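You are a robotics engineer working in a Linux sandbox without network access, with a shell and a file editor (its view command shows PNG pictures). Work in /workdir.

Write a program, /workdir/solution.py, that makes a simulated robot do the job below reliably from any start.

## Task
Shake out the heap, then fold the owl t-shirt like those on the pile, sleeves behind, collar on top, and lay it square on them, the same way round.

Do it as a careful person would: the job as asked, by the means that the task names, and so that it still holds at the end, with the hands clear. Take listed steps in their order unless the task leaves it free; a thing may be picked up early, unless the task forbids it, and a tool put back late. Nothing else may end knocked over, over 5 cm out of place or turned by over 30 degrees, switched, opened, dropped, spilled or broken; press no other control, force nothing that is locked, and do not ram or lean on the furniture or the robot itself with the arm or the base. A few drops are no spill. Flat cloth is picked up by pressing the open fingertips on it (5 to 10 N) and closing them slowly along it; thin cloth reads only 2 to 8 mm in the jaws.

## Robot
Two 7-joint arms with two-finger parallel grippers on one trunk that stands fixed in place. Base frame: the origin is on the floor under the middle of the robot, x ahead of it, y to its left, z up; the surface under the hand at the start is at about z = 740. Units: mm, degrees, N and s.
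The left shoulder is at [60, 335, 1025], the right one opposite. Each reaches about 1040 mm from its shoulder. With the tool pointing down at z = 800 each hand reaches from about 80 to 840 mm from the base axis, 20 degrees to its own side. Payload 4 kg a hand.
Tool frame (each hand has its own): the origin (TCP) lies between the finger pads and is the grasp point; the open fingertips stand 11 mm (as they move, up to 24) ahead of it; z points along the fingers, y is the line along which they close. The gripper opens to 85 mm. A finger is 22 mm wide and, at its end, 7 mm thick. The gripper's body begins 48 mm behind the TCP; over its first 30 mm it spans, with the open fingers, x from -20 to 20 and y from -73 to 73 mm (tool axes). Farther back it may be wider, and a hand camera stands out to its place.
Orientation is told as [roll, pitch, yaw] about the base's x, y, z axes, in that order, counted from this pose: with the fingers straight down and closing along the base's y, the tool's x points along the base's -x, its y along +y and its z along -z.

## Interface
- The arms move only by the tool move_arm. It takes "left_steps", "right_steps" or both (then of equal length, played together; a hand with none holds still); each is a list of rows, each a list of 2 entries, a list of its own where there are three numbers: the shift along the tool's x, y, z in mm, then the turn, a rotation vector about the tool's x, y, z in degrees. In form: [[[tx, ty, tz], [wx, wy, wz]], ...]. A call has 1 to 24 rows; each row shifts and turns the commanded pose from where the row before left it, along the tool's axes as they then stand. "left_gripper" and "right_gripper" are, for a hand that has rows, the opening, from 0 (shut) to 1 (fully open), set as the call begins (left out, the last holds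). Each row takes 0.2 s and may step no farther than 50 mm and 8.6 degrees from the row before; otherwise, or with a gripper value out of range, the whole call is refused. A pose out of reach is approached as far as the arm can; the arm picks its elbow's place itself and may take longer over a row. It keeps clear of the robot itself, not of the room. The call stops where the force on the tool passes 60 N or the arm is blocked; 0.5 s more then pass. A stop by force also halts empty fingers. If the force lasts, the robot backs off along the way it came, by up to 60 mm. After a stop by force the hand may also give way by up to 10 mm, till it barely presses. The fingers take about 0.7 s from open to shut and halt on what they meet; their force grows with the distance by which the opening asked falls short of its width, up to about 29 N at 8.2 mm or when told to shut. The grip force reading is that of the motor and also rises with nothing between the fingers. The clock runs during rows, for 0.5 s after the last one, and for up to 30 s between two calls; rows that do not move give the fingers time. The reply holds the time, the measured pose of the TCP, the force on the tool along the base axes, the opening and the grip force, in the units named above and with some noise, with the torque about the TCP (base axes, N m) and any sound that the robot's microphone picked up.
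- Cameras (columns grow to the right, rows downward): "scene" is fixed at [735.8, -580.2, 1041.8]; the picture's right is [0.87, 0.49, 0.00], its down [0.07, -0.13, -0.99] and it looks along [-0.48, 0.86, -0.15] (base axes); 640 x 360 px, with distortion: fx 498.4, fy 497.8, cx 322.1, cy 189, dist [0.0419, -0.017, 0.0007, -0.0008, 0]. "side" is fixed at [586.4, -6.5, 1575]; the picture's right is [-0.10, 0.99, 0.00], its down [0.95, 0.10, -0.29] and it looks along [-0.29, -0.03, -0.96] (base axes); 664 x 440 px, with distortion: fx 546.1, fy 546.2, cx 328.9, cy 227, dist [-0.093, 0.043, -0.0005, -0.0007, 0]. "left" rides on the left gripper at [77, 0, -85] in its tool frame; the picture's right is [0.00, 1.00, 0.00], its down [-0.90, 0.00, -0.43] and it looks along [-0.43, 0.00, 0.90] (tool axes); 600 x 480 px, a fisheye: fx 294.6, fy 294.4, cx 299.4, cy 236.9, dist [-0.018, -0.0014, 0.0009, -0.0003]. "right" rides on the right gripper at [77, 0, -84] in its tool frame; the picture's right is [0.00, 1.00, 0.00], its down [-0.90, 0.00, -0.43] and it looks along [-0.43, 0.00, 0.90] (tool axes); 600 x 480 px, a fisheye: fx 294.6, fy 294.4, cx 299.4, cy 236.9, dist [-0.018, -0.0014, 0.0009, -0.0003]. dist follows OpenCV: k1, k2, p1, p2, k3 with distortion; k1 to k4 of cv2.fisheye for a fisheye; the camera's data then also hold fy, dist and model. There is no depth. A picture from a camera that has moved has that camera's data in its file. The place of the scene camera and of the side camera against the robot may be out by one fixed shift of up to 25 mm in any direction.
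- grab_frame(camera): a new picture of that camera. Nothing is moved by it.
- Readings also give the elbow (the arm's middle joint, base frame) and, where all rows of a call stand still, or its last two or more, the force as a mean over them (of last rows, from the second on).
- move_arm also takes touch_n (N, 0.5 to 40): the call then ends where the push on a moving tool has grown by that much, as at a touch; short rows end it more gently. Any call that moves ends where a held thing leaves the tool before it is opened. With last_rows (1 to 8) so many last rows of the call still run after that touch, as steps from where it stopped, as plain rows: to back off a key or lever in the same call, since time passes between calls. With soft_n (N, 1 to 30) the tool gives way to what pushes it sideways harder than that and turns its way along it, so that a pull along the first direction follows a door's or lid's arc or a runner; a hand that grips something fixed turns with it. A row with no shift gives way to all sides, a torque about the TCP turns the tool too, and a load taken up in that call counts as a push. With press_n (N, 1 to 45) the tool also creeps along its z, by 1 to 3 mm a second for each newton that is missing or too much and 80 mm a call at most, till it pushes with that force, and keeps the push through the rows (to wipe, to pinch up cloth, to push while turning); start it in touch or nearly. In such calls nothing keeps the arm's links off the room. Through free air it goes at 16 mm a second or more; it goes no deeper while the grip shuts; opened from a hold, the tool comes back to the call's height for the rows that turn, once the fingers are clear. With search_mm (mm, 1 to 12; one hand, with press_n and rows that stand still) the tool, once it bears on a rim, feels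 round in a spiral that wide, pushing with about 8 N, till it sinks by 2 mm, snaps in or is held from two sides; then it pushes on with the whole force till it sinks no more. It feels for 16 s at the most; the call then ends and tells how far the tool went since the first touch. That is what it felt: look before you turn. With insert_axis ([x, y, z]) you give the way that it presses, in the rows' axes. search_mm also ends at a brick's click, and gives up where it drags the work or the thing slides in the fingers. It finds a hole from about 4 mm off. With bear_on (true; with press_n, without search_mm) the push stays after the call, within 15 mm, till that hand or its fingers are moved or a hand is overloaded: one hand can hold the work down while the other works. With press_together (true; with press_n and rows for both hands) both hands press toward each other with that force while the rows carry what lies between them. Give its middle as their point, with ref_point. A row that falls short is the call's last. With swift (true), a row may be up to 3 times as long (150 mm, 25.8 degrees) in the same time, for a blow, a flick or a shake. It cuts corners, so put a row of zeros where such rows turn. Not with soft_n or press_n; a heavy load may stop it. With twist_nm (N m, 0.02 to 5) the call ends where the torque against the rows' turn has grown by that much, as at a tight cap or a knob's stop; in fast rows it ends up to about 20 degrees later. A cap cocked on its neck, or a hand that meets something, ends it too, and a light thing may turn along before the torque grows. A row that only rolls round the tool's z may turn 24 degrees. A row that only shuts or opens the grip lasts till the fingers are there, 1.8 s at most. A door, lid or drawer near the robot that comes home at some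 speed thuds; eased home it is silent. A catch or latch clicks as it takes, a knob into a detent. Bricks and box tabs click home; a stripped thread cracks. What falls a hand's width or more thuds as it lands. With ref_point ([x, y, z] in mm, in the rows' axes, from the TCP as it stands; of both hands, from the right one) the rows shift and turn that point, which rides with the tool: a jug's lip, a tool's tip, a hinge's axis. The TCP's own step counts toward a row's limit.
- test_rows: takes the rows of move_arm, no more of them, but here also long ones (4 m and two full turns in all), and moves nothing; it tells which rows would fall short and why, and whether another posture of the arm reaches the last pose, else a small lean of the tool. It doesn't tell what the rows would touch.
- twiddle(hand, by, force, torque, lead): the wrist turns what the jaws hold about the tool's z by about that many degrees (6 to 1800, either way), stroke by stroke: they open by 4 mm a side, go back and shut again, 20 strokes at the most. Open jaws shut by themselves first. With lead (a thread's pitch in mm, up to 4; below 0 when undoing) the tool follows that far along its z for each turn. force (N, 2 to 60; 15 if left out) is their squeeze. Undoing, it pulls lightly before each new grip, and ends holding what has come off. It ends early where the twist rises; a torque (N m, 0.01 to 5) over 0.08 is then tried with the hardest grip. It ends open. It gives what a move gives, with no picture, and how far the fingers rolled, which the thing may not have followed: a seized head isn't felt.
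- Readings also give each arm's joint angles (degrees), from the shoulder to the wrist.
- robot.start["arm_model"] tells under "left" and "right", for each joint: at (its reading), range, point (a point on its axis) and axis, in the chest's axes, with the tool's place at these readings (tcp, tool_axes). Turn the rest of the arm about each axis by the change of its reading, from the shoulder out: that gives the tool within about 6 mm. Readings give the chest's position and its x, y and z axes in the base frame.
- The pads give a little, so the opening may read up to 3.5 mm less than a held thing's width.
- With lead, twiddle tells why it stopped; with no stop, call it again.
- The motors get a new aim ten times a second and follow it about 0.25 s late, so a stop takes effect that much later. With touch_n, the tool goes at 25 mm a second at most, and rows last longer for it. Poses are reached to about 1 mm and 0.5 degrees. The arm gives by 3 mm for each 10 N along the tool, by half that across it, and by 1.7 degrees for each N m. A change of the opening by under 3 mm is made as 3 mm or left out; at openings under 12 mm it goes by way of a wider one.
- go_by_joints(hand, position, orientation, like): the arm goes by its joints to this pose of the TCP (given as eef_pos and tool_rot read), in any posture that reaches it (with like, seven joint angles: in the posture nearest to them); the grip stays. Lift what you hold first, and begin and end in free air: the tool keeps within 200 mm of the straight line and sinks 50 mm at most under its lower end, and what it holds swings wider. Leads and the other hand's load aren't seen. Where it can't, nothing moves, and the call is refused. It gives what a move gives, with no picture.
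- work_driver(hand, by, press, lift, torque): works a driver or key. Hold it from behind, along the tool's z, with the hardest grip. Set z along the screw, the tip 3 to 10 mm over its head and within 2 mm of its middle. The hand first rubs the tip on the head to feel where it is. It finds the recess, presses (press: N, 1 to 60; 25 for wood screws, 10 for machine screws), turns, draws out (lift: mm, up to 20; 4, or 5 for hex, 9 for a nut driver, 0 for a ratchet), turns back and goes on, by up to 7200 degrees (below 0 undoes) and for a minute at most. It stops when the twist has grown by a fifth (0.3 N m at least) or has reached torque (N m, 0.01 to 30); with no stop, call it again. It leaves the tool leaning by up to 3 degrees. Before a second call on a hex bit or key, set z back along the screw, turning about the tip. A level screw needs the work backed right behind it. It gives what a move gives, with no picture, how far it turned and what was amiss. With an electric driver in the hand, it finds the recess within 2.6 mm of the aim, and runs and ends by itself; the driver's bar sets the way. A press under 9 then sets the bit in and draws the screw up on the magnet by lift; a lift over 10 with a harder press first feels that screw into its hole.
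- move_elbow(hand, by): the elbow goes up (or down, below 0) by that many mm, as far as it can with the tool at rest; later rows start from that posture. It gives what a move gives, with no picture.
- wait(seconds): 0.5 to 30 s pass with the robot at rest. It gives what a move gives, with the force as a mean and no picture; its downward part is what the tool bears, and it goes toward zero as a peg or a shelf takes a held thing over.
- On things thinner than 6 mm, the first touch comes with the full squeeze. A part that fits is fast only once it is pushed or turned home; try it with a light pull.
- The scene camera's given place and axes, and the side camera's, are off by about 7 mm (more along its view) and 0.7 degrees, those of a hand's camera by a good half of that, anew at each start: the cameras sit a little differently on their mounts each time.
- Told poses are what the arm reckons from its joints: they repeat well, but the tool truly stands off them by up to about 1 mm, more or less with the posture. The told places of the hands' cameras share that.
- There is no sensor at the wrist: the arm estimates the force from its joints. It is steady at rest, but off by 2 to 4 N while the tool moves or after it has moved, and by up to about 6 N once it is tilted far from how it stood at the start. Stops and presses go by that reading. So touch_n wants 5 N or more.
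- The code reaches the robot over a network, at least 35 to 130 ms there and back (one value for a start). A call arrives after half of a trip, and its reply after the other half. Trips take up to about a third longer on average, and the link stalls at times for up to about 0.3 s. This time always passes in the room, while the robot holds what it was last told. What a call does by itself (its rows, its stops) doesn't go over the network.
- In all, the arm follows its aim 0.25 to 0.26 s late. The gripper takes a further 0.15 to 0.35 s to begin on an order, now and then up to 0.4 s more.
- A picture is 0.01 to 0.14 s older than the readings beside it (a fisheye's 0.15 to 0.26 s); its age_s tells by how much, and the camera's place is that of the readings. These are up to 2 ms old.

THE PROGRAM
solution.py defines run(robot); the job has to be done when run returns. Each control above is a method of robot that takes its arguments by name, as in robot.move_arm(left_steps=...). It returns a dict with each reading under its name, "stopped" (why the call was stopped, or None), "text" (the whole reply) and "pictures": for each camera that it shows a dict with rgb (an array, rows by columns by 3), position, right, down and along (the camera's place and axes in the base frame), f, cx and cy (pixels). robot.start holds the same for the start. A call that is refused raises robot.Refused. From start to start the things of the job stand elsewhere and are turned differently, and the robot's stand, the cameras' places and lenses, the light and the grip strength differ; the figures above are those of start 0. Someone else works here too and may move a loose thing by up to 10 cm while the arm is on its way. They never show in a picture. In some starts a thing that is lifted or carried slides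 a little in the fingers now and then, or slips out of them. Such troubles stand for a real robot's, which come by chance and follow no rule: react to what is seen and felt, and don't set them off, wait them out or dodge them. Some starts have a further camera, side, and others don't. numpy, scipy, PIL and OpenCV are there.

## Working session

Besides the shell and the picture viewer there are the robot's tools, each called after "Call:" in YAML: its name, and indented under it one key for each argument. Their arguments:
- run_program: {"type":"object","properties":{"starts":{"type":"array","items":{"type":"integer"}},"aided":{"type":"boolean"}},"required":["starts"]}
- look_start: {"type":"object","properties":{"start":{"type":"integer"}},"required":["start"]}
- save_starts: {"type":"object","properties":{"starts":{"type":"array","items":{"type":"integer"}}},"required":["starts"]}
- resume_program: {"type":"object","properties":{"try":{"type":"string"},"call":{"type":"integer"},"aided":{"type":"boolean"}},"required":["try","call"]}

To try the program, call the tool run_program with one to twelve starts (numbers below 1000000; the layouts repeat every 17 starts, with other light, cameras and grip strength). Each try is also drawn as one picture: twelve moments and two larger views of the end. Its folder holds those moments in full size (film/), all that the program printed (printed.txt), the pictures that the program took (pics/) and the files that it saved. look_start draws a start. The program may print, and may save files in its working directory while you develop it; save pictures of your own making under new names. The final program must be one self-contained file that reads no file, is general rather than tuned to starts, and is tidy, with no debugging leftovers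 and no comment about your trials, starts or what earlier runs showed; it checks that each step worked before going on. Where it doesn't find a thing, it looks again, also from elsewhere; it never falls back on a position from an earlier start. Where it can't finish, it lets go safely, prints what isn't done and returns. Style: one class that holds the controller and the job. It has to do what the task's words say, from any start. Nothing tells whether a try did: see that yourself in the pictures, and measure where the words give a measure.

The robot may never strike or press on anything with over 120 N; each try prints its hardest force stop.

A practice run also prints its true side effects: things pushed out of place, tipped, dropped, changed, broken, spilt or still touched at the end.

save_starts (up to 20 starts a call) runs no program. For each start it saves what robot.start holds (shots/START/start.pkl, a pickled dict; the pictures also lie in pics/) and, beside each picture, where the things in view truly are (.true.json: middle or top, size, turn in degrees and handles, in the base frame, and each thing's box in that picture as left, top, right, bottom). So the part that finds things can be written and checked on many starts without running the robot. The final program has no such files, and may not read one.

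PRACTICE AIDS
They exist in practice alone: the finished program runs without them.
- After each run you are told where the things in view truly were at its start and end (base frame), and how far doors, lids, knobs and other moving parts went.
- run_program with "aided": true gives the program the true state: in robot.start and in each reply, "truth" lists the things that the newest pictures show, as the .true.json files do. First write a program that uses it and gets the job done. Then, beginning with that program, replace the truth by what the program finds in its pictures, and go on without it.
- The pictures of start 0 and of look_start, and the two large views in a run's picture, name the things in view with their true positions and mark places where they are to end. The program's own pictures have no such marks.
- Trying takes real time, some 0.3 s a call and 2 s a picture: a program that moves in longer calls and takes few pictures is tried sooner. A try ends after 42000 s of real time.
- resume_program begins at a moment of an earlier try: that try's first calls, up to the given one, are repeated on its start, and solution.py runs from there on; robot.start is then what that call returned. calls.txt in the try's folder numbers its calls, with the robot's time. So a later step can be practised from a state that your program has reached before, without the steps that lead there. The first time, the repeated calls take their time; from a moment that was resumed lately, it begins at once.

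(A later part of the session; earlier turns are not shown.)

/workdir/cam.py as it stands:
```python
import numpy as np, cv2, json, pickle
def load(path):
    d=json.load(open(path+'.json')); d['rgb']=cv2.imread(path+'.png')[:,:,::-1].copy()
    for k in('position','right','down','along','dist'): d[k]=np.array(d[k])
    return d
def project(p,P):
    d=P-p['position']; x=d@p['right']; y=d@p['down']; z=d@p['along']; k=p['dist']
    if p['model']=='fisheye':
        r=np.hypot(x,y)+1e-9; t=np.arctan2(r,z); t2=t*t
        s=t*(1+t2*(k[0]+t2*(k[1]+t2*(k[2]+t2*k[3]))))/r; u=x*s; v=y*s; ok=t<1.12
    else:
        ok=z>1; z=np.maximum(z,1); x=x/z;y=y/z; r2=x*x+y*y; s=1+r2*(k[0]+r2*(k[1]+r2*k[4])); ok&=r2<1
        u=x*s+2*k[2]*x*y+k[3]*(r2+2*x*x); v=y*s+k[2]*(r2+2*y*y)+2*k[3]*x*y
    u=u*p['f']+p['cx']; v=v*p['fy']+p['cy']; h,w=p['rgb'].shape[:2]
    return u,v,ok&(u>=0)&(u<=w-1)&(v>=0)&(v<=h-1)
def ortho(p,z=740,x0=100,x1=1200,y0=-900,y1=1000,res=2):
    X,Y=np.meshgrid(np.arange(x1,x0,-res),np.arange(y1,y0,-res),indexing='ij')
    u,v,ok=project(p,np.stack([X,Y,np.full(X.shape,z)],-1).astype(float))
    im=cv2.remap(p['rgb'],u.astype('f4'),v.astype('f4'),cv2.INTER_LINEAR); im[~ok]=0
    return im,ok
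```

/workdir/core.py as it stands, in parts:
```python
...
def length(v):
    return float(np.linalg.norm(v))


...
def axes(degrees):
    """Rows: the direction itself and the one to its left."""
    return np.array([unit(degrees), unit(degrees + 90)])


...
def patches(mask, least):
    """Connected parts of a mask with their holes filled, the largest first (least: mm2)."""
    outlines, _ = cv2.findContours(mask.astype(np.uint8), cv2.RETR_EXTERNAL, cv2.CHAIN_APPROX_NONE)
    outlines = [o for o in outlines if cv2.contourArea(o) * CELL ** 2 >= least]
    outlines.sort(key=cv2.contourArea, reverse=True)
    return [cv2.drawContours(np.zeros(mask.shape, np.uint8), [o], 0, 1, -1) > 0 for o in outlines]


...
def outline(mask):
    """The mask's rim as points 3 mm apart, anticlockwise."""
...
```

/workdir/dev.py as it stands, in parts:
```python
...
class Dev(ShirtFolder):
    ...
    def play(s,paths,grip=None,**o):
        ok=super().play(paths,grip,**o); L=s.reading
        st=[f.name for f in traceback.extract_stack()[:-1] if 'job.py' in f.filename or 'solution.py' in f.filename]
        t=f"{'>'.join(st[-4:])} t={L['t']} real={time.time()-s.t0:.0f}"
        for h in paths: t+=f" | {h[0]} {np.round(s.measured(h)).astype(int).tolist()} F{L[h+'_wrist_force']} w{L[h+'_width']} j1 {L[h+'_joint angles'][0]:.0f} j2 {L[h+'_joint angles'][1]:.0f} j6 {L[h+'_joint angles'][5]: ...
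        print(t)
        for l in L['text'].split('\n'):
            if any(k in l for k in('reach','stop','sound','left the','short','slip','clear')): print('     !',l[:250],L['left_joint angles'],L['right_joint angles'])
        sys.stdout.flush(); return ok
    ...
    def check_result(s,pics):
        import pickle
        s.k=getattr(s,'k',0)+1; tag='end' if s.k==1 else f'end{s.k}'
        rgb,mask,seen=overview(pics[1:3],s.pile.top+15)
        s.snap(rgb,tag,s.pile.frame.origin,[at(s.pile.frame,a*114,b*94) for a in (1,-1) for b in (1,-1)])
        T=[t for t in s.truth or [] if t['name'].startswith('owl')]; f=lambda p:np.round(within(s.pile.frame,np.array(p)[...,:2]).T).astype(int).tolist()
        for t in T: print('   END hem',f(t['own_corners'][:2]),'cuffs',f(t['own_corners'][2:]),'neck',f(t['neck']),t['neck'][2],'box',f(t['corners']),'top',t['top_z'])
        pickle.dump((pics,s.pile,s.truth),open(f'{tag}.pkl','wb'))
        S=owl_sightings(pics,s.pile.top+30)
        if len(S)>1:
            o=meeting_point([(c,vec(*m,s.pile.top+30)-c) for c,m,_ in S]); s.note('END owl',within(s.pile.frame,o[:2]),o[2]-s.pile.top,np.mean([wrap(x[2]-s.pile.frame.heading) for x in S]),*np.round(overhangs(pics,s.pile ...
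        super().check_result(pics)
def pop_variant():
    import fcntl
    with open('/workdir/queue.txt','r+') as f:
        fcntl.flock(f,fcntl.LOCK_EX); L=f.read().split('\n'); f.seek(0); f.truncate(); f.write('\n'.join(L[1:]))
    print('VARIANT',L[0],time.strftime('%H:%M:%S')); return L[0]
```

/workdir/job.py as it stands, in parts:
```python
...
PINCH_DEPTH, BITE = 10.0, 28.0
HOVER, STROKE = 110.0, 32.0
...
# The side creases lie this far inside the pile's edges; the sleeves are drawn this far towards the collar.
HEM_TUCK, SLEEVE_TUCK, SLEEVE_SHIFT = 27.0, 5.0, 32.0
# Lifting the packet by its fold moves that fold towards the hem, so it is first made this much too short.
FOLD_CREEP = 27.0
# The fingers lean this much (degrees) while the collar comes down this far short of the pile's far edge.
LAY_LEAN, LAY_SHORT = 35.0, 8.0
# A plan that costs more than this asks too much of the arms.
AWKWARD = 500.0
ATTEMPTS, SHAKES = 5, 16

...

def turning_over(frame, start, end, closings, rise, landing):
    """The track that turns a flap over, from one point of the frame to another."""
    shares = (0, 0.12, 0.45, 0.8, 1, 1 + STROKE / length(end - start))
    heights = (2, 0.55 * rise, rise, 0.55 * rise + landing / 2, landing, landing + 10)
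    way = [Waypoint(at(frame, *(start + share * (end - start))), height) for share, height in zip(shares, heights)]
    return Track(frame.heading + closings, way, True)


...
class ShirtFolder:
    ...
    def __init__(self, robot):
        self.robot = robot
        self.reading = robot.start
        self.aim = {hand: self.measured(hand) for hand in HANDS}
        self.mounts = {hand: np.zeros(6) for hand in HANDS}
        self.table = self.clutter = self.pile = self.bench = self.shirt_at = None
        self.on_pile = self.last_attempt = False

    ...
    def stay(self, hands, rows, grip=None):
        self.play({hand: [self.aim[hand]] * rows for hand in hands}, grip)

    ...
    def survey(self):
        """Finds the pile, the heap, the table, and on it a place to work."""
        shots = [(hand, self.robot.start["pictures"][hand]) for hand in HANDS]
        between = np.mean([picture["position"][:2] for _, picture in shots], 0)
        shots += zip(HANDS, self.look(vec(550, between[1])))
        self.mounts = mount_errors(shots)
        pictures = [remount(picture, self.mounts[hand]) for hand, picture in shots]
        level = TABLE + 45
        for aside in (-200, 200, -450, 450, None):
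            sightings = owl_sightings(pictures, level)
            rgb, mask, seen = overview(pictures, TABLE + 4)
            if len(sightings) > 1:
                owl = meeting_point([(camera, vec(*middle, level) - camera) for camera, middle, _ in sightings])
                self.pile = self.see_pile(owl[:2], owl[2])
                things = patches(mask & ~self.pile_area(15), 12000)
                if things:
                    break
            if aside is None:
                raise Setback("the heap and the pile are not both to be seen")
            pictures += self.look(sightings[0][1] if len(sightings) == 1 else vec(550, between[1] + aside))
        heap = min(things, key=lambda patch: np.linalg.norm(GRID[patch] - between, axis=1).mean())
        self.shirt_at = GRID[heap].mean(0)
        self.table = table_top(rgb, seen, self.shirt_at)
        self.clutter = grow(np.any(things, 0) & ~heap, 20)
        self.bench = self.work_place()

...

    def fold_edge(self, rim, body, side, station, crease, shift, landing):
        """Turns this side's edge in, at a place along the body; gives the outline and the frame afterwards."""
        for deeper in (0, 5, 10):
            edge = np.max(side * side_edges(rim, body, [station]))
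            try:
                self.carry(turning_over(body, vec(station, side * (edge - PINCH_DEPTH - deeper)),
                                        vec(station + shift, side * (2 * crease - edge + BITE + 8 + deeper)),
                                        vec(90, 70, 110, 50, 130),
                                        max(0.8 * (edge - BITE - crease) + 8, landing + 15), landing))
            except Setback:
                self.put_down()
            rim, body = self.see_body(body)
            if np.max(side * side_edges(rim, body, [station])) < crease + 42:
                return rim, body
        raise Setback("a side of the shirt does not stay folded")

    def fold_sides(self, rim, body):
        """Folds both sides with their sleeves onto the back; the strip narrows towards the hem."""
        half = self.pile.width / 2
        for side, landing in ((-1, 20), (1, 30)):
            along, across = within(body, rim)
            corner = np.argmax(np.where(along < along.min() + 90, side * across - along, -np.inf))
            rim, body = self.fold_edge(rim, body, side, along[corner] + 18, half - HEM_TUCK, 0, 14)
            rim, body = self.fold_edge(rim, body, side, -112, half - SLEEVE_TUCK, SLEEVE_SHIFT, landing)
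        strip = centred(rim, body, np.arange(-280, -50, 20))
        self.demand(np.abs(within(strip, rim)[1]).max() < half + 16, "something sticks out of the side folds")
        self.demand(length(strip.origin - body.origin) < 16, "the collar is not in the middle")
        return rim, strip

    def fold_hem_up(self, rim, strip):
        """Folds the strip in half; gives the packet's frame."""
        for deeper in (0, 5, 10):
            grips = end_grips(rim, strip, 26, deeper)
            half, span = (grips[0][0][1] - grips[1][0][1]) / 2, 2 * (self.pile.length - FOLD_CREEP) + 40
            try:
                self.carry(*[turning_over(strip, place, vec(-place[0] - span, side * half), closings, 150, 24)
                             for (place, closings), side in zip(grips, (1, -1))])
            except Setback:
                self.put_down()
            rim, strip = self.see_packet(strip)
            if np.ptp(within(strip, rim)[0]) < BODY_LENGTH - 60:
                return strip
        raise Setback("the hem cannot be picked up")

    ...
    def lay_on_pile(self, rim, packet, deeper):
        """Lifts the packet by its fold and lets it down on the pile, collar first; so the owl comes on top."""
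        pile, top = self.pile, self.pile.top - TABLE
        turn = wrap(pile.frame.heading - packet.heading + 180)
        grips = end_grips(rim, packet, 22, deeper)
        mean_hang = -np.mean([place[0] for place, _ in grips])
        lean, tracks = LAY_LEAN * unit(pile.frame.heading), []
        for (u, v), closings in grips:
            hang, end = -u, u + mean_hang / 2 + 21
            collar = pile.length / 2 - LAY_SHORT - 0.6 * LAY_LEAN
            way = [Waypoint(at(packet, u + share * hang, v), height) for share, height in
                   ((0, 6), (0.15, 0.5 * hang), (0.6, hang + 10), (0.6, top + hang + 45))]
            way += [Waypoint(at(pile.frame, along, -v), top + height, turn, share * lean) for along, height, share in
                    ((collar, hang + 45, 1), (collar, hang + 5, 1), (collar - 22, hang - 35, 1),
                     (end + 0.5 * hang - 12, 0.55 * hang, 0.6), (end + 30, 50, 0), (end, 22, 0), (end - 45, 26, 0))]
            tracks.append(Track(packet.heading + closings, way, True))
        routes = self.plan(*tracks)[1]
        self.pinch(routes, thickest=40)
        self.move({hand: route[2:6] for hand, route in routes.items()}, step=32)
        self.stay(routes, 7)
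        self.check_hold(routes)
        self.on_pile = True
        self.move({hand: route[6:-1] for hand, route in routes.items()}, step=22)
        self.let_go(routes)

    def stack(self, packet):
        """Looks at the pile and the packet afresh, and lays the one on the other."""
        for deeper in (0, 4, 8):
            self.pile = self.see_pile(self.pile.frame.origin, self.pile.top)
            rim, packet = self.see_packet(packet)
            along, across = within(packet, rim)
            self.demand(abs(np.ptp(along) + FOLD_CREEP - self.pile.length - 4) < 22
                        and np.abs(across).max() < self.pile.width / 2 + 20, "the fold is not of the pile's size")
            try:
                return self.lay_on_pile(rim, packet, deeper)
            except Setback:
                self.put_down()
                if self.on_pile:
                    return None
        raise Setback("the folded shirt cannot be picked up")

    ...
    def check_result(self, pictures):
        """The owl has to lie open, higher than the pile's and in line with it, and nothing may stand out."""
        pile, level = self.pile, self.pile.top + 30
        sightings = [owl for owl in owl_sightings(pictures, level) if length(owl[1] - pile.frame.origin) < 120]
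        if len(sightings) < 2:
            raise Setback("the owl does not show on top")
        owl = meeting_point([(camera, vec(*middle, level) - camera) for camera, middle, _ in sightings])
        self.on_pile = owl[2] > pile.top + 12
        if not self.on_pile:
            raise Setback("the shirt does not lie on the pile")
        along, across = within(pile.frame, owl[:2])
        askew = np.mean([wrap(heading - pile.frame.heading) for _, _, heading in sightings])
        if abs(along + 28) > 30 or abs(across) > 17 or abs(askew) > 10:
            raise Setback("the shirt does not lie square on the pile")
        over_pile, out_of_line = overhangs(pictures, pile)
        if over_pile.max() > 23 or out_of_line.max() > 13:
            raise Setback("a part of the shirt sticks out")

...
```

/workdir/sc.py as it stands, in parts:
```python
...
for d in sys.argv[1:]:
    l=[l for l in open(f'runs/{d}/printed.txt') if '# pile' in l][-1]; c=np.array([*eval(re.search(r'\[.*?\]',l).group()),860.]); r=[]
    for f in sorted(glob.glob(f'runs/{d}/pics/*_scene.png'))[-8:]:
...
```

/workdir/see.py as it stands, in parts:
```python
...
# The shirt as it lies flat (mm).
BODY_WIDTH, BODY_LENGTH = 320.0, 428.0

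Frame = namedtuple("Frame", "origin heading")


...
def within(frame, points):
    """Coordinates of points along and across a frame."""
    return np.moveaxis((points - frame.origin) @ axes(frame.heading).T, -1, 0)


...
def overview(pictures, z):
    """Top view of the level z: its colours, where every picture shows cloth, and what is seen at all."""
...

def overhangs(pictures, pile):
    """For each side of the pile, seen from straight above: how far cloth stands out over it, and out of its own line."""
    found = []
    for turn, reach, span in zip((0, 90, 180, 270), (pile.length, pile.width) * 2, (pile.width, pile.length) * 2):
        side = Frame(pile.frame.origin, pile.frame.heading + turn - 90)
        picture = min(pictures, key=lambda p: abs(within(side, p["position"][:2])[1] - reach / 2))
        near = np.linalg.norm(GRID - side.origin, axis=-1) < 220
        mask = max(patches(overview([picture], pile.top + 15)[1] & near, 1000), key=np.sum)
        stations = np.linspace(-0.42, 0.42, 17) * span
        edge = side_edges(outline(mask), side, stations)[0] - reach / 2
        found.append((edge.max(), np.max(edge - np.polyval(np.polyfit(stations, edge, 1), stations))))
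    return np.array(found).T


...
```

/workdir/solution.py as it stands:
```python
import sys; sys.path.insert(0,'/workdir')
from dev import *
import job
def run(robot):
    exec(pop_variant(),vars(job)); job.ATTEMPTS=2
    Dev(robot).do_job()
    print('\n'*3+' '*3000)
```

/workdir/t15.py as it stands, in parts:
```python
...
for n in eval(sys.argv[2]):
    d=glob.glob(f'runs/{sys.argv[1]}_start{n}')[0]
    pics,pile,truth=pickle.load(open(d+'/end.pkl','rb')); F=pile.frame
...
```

View /workdir/view/a.png

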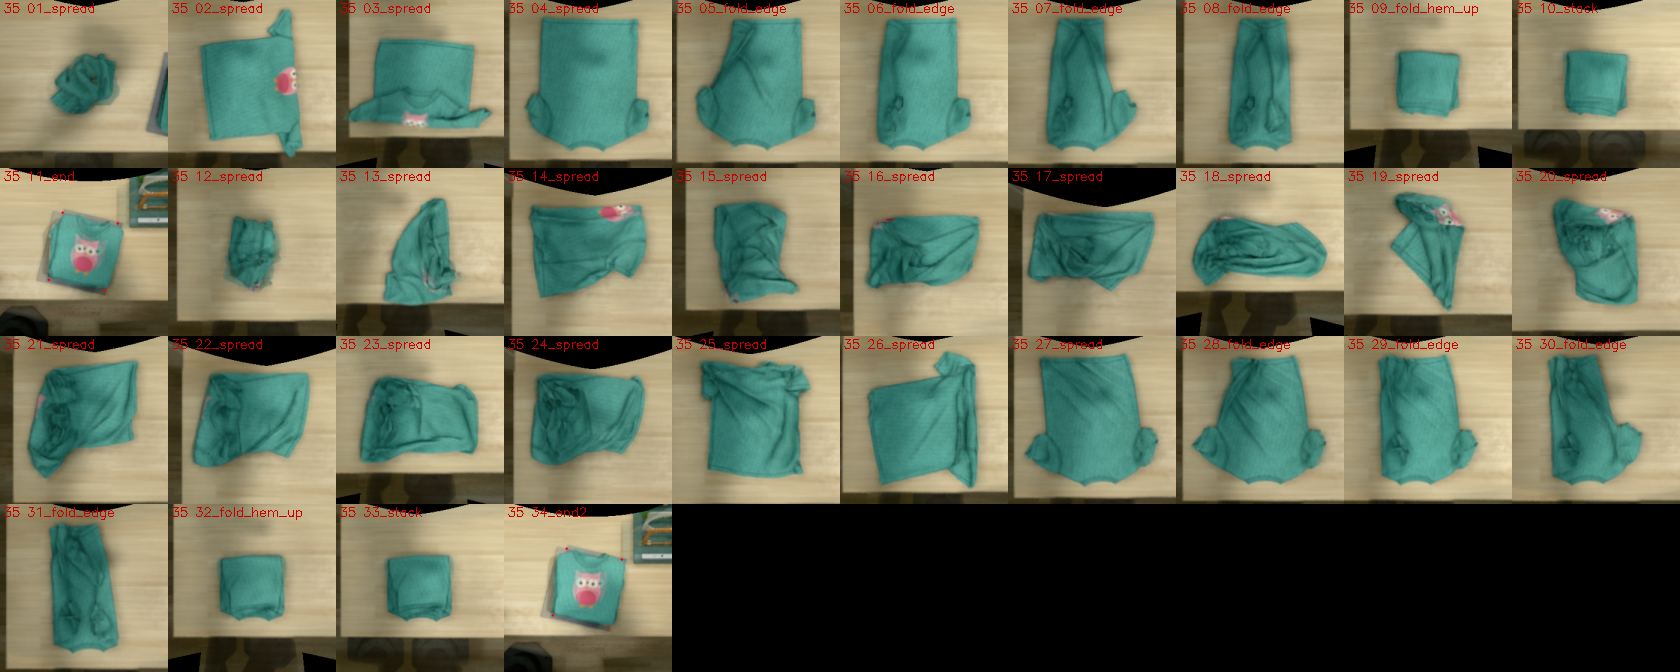

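```bash
cd /workdir && cat sc.py; ls runs/017_start43/film; cat > t21.py <<'E'
import glob,pickle,re,sys
from job import *
from cam import load
T=[]
for n in eval(sys.argv[2]):
    d=glob.glob(f'runs/{sys.argv[1]}_start{n}')[0]; L=open(d+'/printed.txt').read()
    m=re.search(r'# strip \(\[(\S+), (\S+)\], (\S+)\)',L); F=Frame(vec(float(m[1]),float(m[2])),float(m[3]))
    k=L[:m.start()].count('look>stay'); fs=sorted(glob.glob(d+'/pics/*_left.png'))
    p=load(fs[k][:-4]); A,B=np.meshgrid(np.arange(20,-450,-1.0),np.arange(125,-125,-1.0),indexing='ij'); Q=F.origin+np.dstack([A,B])@axes(F.heading)
    uu,vv=project(p,np.dstack([Q,np.full(A.shape,755)])); im=cv2.remap(p['rgb'],uu.astype(np.float32),vv.astype(np.float32),cv2.INTER_CUBIC)[:,:,::-1].copy()
    cv2.putText(im,str(n),(4,14),0,.5,(0,0,200),1); T.append(im)
cv2.imwrite('view/a.png',np.hstack(T))
E
python t21.py 017 "[43,40,21,44,48,37,46]"; cp view/a.png view/b.png; python - <<'E'
import glob,cv2,numpy as np
f=sorted(glob.glob('/workdir/runs/017_start43/film/*'))[-1]; print(cv2.imread(f).shape, cv2.imread('/workdir/runs/017_start43/film.png').shape)
E
```

```text
import sys,glob,cv2,numpy as np,json
from cam import load
# sc.py dirs... : scene pictures cropped round the pile
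import re
rows=[]
for d in sys.argv[1:]:
    l=[l for l in open(f'runs/{d}/printed.txt') if '# pile' in l][-1]; c=np.array([*eval(re.search(r'\[.*?\]',l).group()),860.]); r=[]
    for f in sorted(glob.glob(f'runs/{d}/pics/*_scene.png'))[-8:]:
        p=load(f[:-4]); q=c-p['position']; z=q@p['along']; u=int(p['cx']+p['f']*(q@p['right'])/z); im=cv2.imread(f)
        r.append(cv2.resize(im,None,fx=.7,fy=.7,interpolation=cv2.INTER_AREA))
    rows+=r+[r[0]*0]*(-len(r)%4)
cv2.imwrite('view/a.png',np.vstack([np.hstack(rows[k:k+4]) for k in range(0,len(rows),4)]))
00_0s.png
01_17s.png
02_40s.png
03_55s.png
04_73s.png
05_98s.png
06_115s.png
07_138s.png
08_167s.png
09_190s.png
10_225s.png
11_266s.png
(400, 640, 3) (1000, 1280, 3)
```

View /workdir/view/b.png

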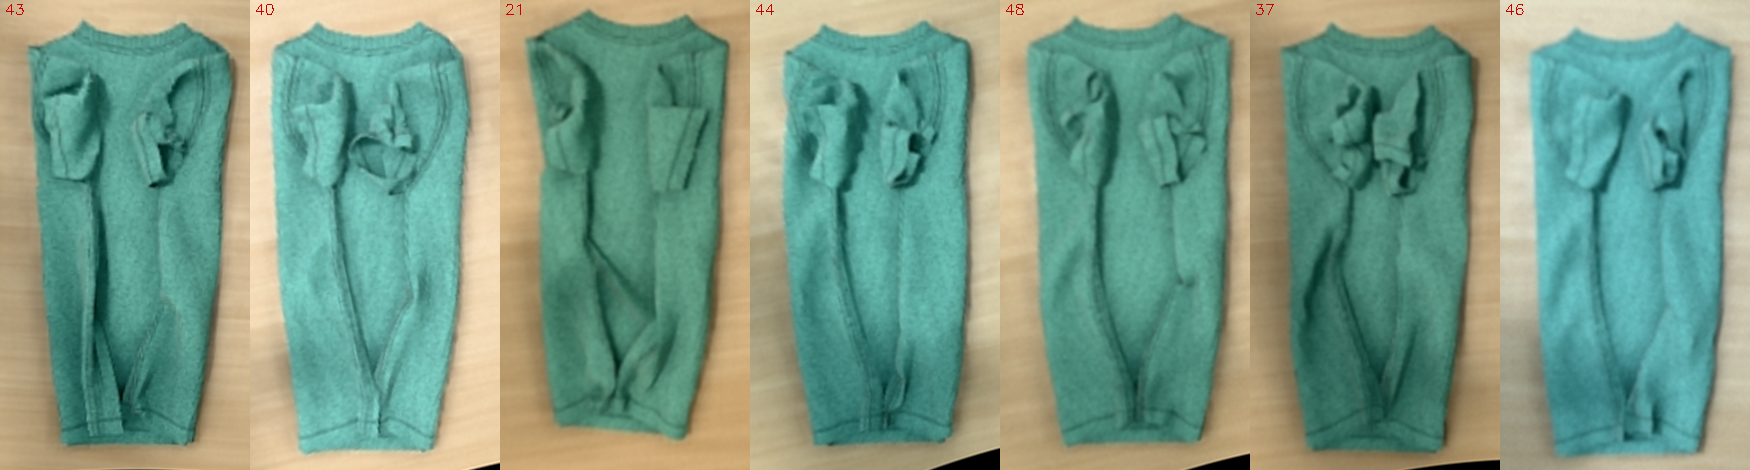

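View /workdir/runs/017_start43/film.png

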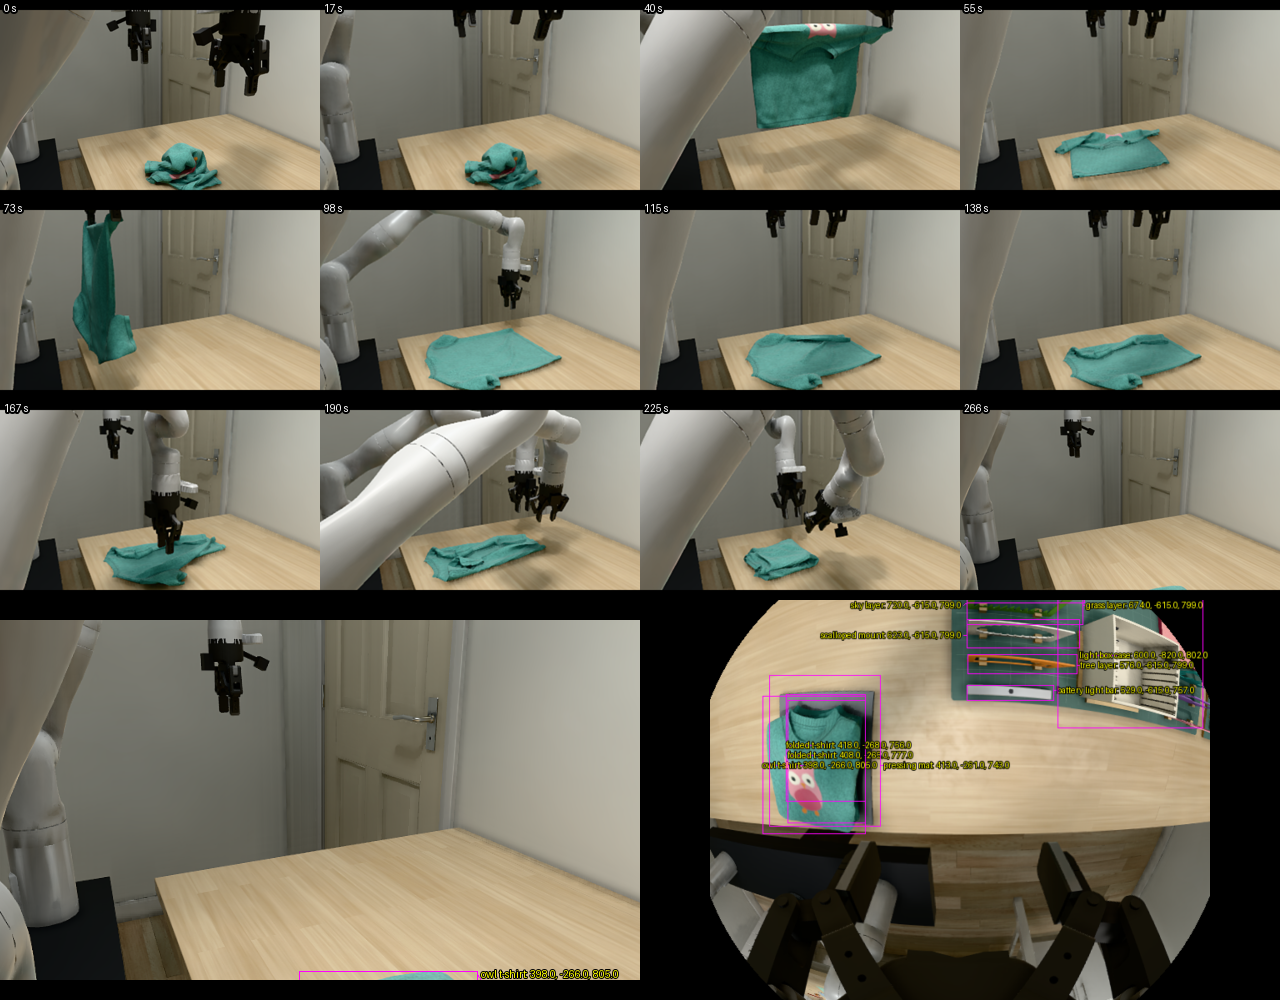

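```bash
cd /workdir && for n in 21 34 36 37 38 40 43 44 46 48 50; do echo $n $(grep -h "   truth" runs/017_start$n/printed.txt | tail -7 | sed 's/.* top \([0-9]*\).*/\1/') '|' $(grep -h "END hem" runs/017_start$n/printed.txt | sed 's/.* top //'); done; grep "fold_edge" runs/017_start43/printed.txt | grep -v look | cut -c1-130 | sed -n 8,24p
```

```text
21 768 774 775 774 782 790 790 | 832.0
34 769 773 777 776 776 782 782 | 826.0
36 774 780 781 781 779 782 782 | 825.0
37 778 778 778 778 779 787 787 | 823.0
38 775 781 777 777 786 788 788 | 826.0
40 770 771 780 780 782 788 788 | 832.0
43 777 779 778 779 781 781 781 | 834.0
44 774 775 776 776 780 778 778 | 832.0
46 775 780 786 785 785 780 780 | 828.0
48 773 775 776 776 776 783 783 | 822.0
50 774 773 784 783 783 783 783 | 826.0
fold_edge>carry>let_go>move t=110.6 real=1101 | l [706, 126, 824, 183, 0, 0] F[0.9, -0.1, -0.7] w23.9 j1 21 j2 62 j6 78 e1
fold_edge>carry>pinch>move t=122.9 real=1113 | l [414, 302, 797, 183, 0, 0] F[0.7, 0.6, 0.2] w39.5 j1 9 j2 27 j6 31 e-1
fold_sides>fold_edge>carry>pinch t=125.7 real=1145 | l [413, 301, 742, 183, 0, 0] F[0.3, 0.4, -0.2] w39.5 j1 8 j2 35 j6 21 e-1
fold_edge>carry>pinch>move t=126.5 real=1160 | l [414, 301, 741, 183, 0, 0] F[0.3, 1.1, 2.9] w39.9 j1 6 j2 35 j6 21 e-1
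fold_edge>carry>pinch>move t=127.4 real=1176 | l [414, 301, 740, 183, 0, 0] F[-0.8, 0.4, 6.1] w39.9 j1 6 j2 35 j6 20 e-1
fold_edge>carry>pinch>stay t=128.9 real=1210 | l [415, 300, 742, 183, 1, 0] F[0.1, -2.3, 9.9] w3.4 j1 7 j2 35 j6 20 e0
fold_sides>fold_edge>carry>move t=130.9 real=1262 | l [386, 175, 755, 183, 0, 0] F[1.3, -0.5, 0.5] w3.4 j1 30 j2 34 j6 25 e-0
fold_edge>carry>let_go>stay t=132.1 real=1290 | l [386, 175, 755, 183, -1, 0] F[1.0, -0.7, 0.3] w23.6 j1 30 j2 34 j6 25 e-0
fold_edge>carry>let_go>move t=133.9 real=1316 | l [382, 142, 831, 183, 0, 0] F[-0.1, -0.2, -1.4] w23.6 j1 38 j2 24 j6 39 e0
fold_edge>carry>pinch>move t=146.9 real=1327 | l [718, 3, 798, 183, 6, 0] F[0.2, 0.5, -1.9] w40.3 j1 32 j2 69 j6 77 e1
fold_sides>fold_edge>carry>pinch t=149.7 real=1335 | l [716, 4, 743, 183, 6, 0] F[0.4, -0.1, 0.3] w40.3 j1 32 j2 72 j6 70 e0
fold_edge>carry>pinch>move t=150.5 real=1346 | l [717, 4, 742, 183, 6, 0] F[0.1, 0.6, 2.4] w40.7 j1 32 j2 72 j6 70 e0
fold_edge>carry>pinch>stay t=151.9 real=1372 | l [717, 4, 743, 183, 6, 0] F[-0.4, 2.1, 3.4] w3.0 j1 32 j2 72 j6 70 e0
fold_sides>fold_edge>carry>move t=154.0 real=1414 | l [712, 124, 753, 183, 6, 0] F[0.7, -0.1, 0.3] w3.0 j1 26 j2 62 j6 59 e-5
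fold_edge>carry>let_go>stay t=155.4 real=1441 | l [712, 124, 753, 183, 6, 0] F[0.8, 0.0, -0.2] w23.9 j1 26 j2 62 j6 60 e-4
fold_edge>carry>let_go>move t=157.3 real=1466 | l [711, 157, 825, 183, 6, 0] F[0.2, 0.2, -0.9] w23.9 j1 23 j2 56 j6 66 e-4
fold_edge>carry>pinch>move t=168.3 real=1477 | r [427, -40, 797, 183, 0, 0] F[2.2, 1.6, 1.0] w39.9 j1 34 j2 37 j6 43 e-0
```

```bash
cd /workdir && cat > t22.py <<'E'
import glob,re,sys
from job import *
for d in sorted(glob.glob(f'runs/{sys.argv[1]}_start*')):
    L=open(d+'/printed.txt').read(); out=d[5:]
    for tag in ('strip','packet'):
        m=re.search(r'# '+tag+r' \(\[(\S+), (\S+)\], (\S+)\)',L)
        if not m: continue
        F=Frame(vec(float(m[1]),float(m[2])),float(m[3]))
        t=re.findall(r'truth (\[\[.*?\]\]) neck (\[.*?\])',L[:m.start()])[-1]; C=np.array(eval(t[0]),float)
        out+=f' {tag} '+str(np.column_stack([within(F,C[:2,:2]).T,C[:2,2]-740]).round().astype(int).tolist())+' neck %.0f'%within(F,vec(*eval(t[1])[:2]))[0]
    m=re.search(r'END hem (\[\[.*?\]\])',L); w=re.findall(r'lay_on_pile>pinch>stay.*? w([\d.]+).*? w([\d.]+)',L)
    print(out,'END',m and m[1],w[:1])
E
python t22.py 017; python t22.py 013
```

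```text
017_start21 strip [[-400, 2, 22], [-392, 21, 31]] neck -8 packet [[4, -7, 9], [-7, 21, 5]] neck -17 END [[90, 55], [60, -52]] [('5.9', '6.5')]
017_start34 strip [[-400, -9, 12], [-404, -3, 31]] neck -11 packet [[-15, -5, 5], [-52, 37, 8]] neck -17 END [[78, 74], [46, -32]] [('6.4', '4.8')]
017_start35 strip [[-403, -2, 13], [-409, 7, 23]] neck -8 packet [[-20, -19, 4], [-9, 6, 5]] neck -11 END [[77, 96], [67, -73]] [('6.8', '5.6')]
017_start36 strip [[-401, -2, 9], [-409, -6, 21]] neck -8 packet [[-24, 17, 4], [-35, 54, 9]] neck -21 END [[62, 39], [62, -37]] [('6.4', '6.4')]
017_start37 strip [[-410, 6, 9], [-390, 3, 28]] neck -6 packet [[-16, 3, 2], [-61, 29, 6]] neck -27 END [[62, 116], [20, -30]] [('6.8', '6.5')]
017_start38 strip [[-396, -1, 8], [-402, 8, 25]] neck -7 packet [[-2, 1, 14], [-11, 9, 7]] neck -15 END [[76, 63], [52, -51]] [('5.6', '6.0')]
017_start40 strip [[-408, 0, 9], [-406, 2, 25]] neck -10 packet [[-19, 12, 2], [-76, 60, 14]] neck -28 END [[64, 56], [16, -61]] [('6.8', '6.8')]
017_start43 strip [[-403, -2, 11], [-416, 26, 18]] neck -7 packet [[-17, 11, 5], [-34, 31, 7]] neck -14 END [[81, 44], [52, -36]] [('5.3', '5.7')]
017_start44 strip [[-406, -14, 27], [-408, 1, 28]] neck -7 packet [[-21, -16, 4], [-24, 12, 3]] neck -12 END [[70, 35], [47, -55]] [('6.5', '6.5')]
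017_start46 strip [[-405, -5, 16], [-414, 11, 21]] neck -12 packet [[-33, 6, 4], [-40, 36, 10]] neck -14 END [[61, 49], [69, -50]] [('6.8', '6.0')]
017_start48 strip [[-400, -13, 10], [-408, 1, 19]] neck -9 packet [[-21, -2, 4], [-22, 33, 4]] neck -13 END [[44, 56], [58, -50]] [('6.8', '6.0')]
017_start50 strip [[-394, 15, 8], [-391, 9, 29]] neck -4 packet [[-26, 13, 6], [-44, 48, 8]] neck -11 END [[58, 54], [52, -38]] [('5.6', '6.4')]
013_start18 strip [[-409, 5, 16], [-396, 23, 21]] neck -6 packet [[-36, -6, 5], [-43, 28, 30]] neck -6 END [[69, 80], [33, -112]] [('4.8', '6.1')]
013_start19 strip [[-402, -11, 20], [-404, 29, 6]] neck -9 packet [[-71, -12, 10], [-76, 24, 22]] neck -13 END [[41, 71], [32, -74]] [('6.8', '6.5')]
013_start20 strip [[-409, -29, 27], [-378, 97, 5]] neck -17 packet [[-46, -51, 21], [-85, 83, 17]] neck -18 END [[56, 93], [2, -98]] [('5.6', '5.6')]
013_start21 END None []
013_start22 strip [[-407, -5, 14], [-411, 10, 15]] neck -8 packet [[-60, -4, 8], [-40, 22, 6]] neck -8 END [[65, 51], [64, -33]] [('6.4', '6.1')]
013_start23 END None []
013_start24 strip [[-410, -7, 15], [-423, 38, 19]] neck -14 packet [[-45, -9, 6], [-36, 40, 7]] neck -14 END [[59, 75], [58, -70]] [('7.7', '5.6')]
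013_start25 strip [[-403, -16, 16], [-399, 8, 19]] neck -7 packet [[-70, -39, 16], [-93, 48, 18]] neck -8 END [[19, 37], [26, -32]] [('6.1', '6.1')]
013_start26 strip [[-410, -3, 15], [-407, 28, 14]] neck -11 packet [[-64, 3, 7], [-55, 32, 10]] neck -11 END [[39, 40], [4, -108]] [('7.6', '6.0')]
013_start28 strip [[-404, 6, 9], [-419, 8, 18]] neck -10 packet [[-73, 6, 20], [-54, 15, 13]] neck -12 END [[39, 28], [37, -28]] [('7.1', '6.1')]
013_start30 strip [[-407, -10, 25], [-403, 3, 25]] neck -7 packet [[-64, -2, 20], [-99, 38, 15]] neck -12 END [[44, 53], [21, -46]] [('6.9', '6.4')]
013_start32 strip [[-404, 4, 16], [-399, 21, 18]] neck -11 packet [[-70, -4, 11], [-67, 15, 9]] neck -11 END [[48, 54], [34, -71]] [('7.7', '6.1')]
```

```bash
cd /workdir && cat > t23.py <<'E'
import glob,pickle,re,sys
from job import *
T=[]
for f in sys.argv[1:]:
    pics,pile,truth=pickle.load(open('runs/'+f+'.pkl','rb')); F=pile.frame
    print(f,[np.round(within(F,p['position'][:2])).astype(int).tolist()+[round(p['position'][2])] for p in pics])
    A,B=np.meshgrid(np.arange(150,-150,-1.0),np.arange(150,-150,-1.0),indexing='ij'); Q=F.origin+np.dstack([A,B])@axes(F.heading)
    for p in pics:
        z=pile.top+15; m=max(patches(overview([p],z)[1]&(np.linalg.norm(GRID-F.origin,axis=-1)<220),1000),key=np.sum); a,b=within(F,outline(m))
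        uu,vv=project(p,np.dstack([Q,np.full(A.shape,z)])); im=cv2.remap(p['rgb'],uu.astype(np.float32),vv.astype(np.float32),cv2.INTER_CUBIC)[:,:,::-1].copy()
        cv2.polylines(im,[np.int32(np.column_stack([150-b,150-a]))],True,(0,0,255)); cv2.rectangle(im,(int(150-pile.width/2),int(150-pile.length/2)),(int(150+pile.width/2),int(150+pile.length/2)),(255,0,0)); T.append(im)
cv2.imwrite('view/a.png',np.vstack([np.hstack(T[i:i+4]) for i in range(0,len(T),4)]))
E
python t23.py 017_start35/end 017_start37/end
```

```text
017_start35/end [[-120, 332, 1227], [-70, -64, 1276], [-130, 244, 1180], [-87, -142, 1289]]
017_start37/end [[-38, 273, 1250], [38, -101, 1262], [-73, 129, 1245], [11, -269, 1263]]
```

View /workdir/view/a.png

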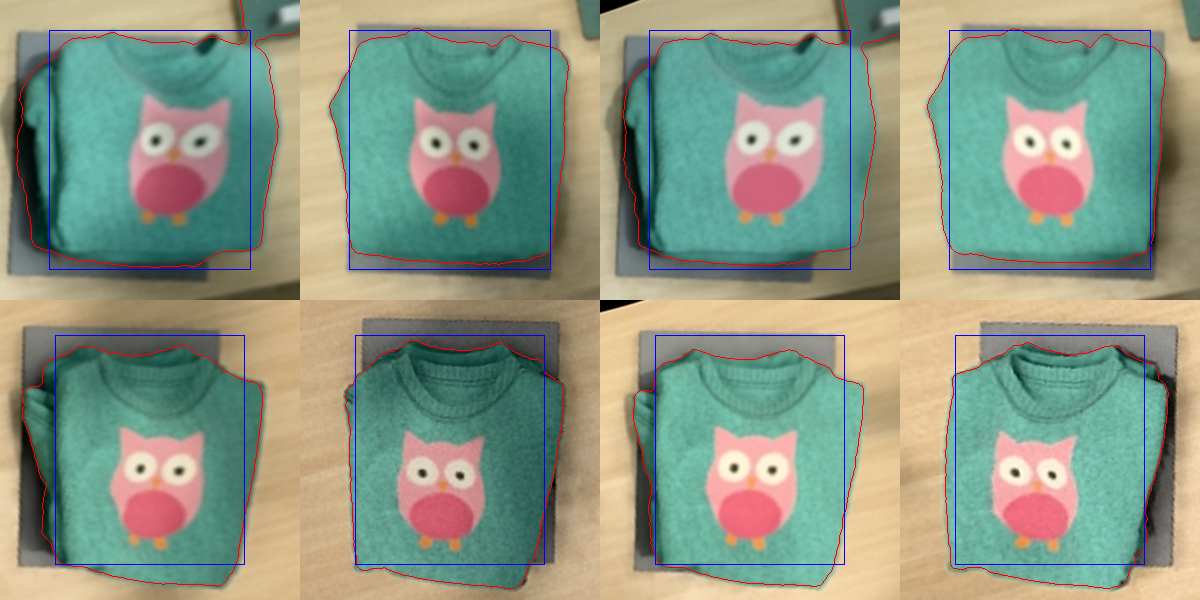

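```bash
cd /workdir && python - <<'E'
s=open('job.py').read()
def rep(old,new):
    global s
    assert s.count(old)==1,(s.count(old),old)
    s=s.replace(old,new)
rep('27.0, 5.0, 32.0','32.0, 6.0, 32.0'); rep('FOLD_CREEP = 27.0','FOLD_CREEP = 18.0'); rep('35.0, 8.0','35.0, 7.0')
rep('mean_hang / 2 + 21','mean_hang / 2 + 24')
rep('''        self.shirt_at = GRID[heap].mean(0)
''','''        self.shirt_at = GRID[heap].mean(0)
        self.size = np.minimum((self.pile.length, self.pile.width), LARGEST_FOLD)
''')
rep('self.table = self.clutter = self.pile =','self.table = self.clutter = self.size = self.pile =')
rep('half = self.pile.width / 2\n','half = self.size[1] / 2\n')
rep('2 * (self.pile.length - FOLD_CREEP)','2 * (self.size[0] - FOLD_CREEP)')
rep('collar = pile.length / 2','collar = self.size[0] / 2')
rep('FOLD_CREEP - self.pile.length - 4) < 22','FOLD_CREEP - self.size[0] - 4) < 22')
rep('< self.pile.width / 2 + 20,','< self.size[1] / 2 + 20,')
rep('abs(along + 28) > 30 or','abs(along + 18) > 22 or')
rep('overhangs(pictures, pile)\n','overhangs(pictures, pile, self.clutter)\n')
rep('over_pile.max() > 23 or out_of_line.max() > 13','over_pile.max() > 21 or out_of_line.max() > 12')
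# experiment hooks
rep('def turning_over(frame, start, end, closings, rise, landing):','def turning_over(frame, start, end, closings, rise, landing, stroke=STROKE, lift=10):')
rep('1 + STROKE / length(end - start)','1 + stroke / length(end - start)'); rep('landing, landing + 10)','landing, landing + lift)')
rep('def fold_edge(self, rim, body, side, station, crease, shift, landing):','def fold_edge(self, rim, body, side, station, crease, shift, landing, closing=90, bite=BITE, stroke=(STROKE, 10)):')
rep('2 * crease - edge + BITE + 8 + deeper','2 * crease - edge + bite + 8 + deeper')
rep('vec(90, 70, 110, 50, 130),','closing + vec(0, -20, 20, -40, 40),')
rep('landing + 15), landing))','landing + 15), landing, *stroke))')
rep('for side, landing in ((-1, 20), (1, 30)):','for side, landing in zip((-1, 1), LANDINGS):')
rep('SLEEVE_SHIFT, landing)','SLEEVE_SHIFT, landing, *SLEEVE)')
rep('ATTEMPTS, SHAKES','LANDINGS, SLEEVE = (20, 30), ()\nATTEMPTS, SHAKES')
open('job.py','w').write(s)
s=open('see.py').read()
rep('BODY_WIDTH, BODY_LENGTH = 320.0, 428.0\n','BODY_WIDTH, BODY_LENGTH = 320.0, 428.0\n# Blur makes the pile seem larger than it is; a fold is made no longer and no wider than this.\nLARGEST_FOLD = (0.54 * BODY_LENGTH, 0.6 * BODY_WIDTH)\n')
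rep('def overhangs(pictures, pile):','def overhangs(pictures, pile, clutter):')
rep('[1] & near, 1000)','[1] & near & ~clutter, 1000)')
open('see.py','w').write(s)
s=open('dev.py').read(); rep('overhangs(pics,s.pile)','overhangs(pics,s.pile,s.clutter)'); open('dev.py','w').write(s)
s=open('solution.py').read(); rep('job.ATTEMPTS=2','job.ATTEMPTS=1'); open('solution.py','w').write(s)
A='pass';B='LANDINGS=(15,20);SLEEVE=(90,28,(55,0))';C='LANDINGS=(16,22);SLEEVE=(0,18,(40,2))'
open('queue.txt','w').write(C)
E
python fake.py 1 2>&1 | grep -v "^[a-z_>]* t=" | cut -c1-150 | tail -16 | head -13
python - <<'E'
A='pass';B='LANDINGS=(15,20);SLEEVE=(90,28,(55,0))';C='LANDINGS=(16,22);SLEEVE=(0,18,(40,2))'
open('/workdir/queue.txt','w').write('\n'.join([A,B,C]*4+[A]*12))
E
```

```text
   plan cost 47 cpu 0.1 {'right': [844, 58, 748, 180, 36, 0]}
   plan cost 2 cpu 0.1 {'left': [550, 110, 742, 90, 0, 0]}
   plan cost 31 cpu 0.1 {'right': [846, -238, 746, 180, 24, 0]}
   plan cost 2 cpu 0.1 {'right': [551, -288, 742, 270, 0, 0]}
   # strip ([439.0, -90.0], -180.0) [78, 78, 94, 94, 94] [-80, -80, -94, -94, -94] len 426 collar [-0.0, 0.1]
   # widest 94.1
   plan cost 121 cpu 0.3 {'right': [852, -155, 746, 225, 16, 16], 'left': [852, -23, 748, 135, 23, -23]}
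owl [ 564. -610.] 788
   # packet ([438.0, -90.0], -180.0) [94, 94, 94, 94] [-94, -94, -94, -94] len 202 collar [-0.2, 0.3]
   # pile ([564.0, -610.0], -12.0) 788 225 188 bench ([650.0, -90.0], 0.0)
   plan cost 348 cpu 0.4 {'right': [628, -162, 746, 248, 0, 0], 'left': [628, -18, 756, 90, 0, -60]}
Done: the shirt lies folded on the pile.
```

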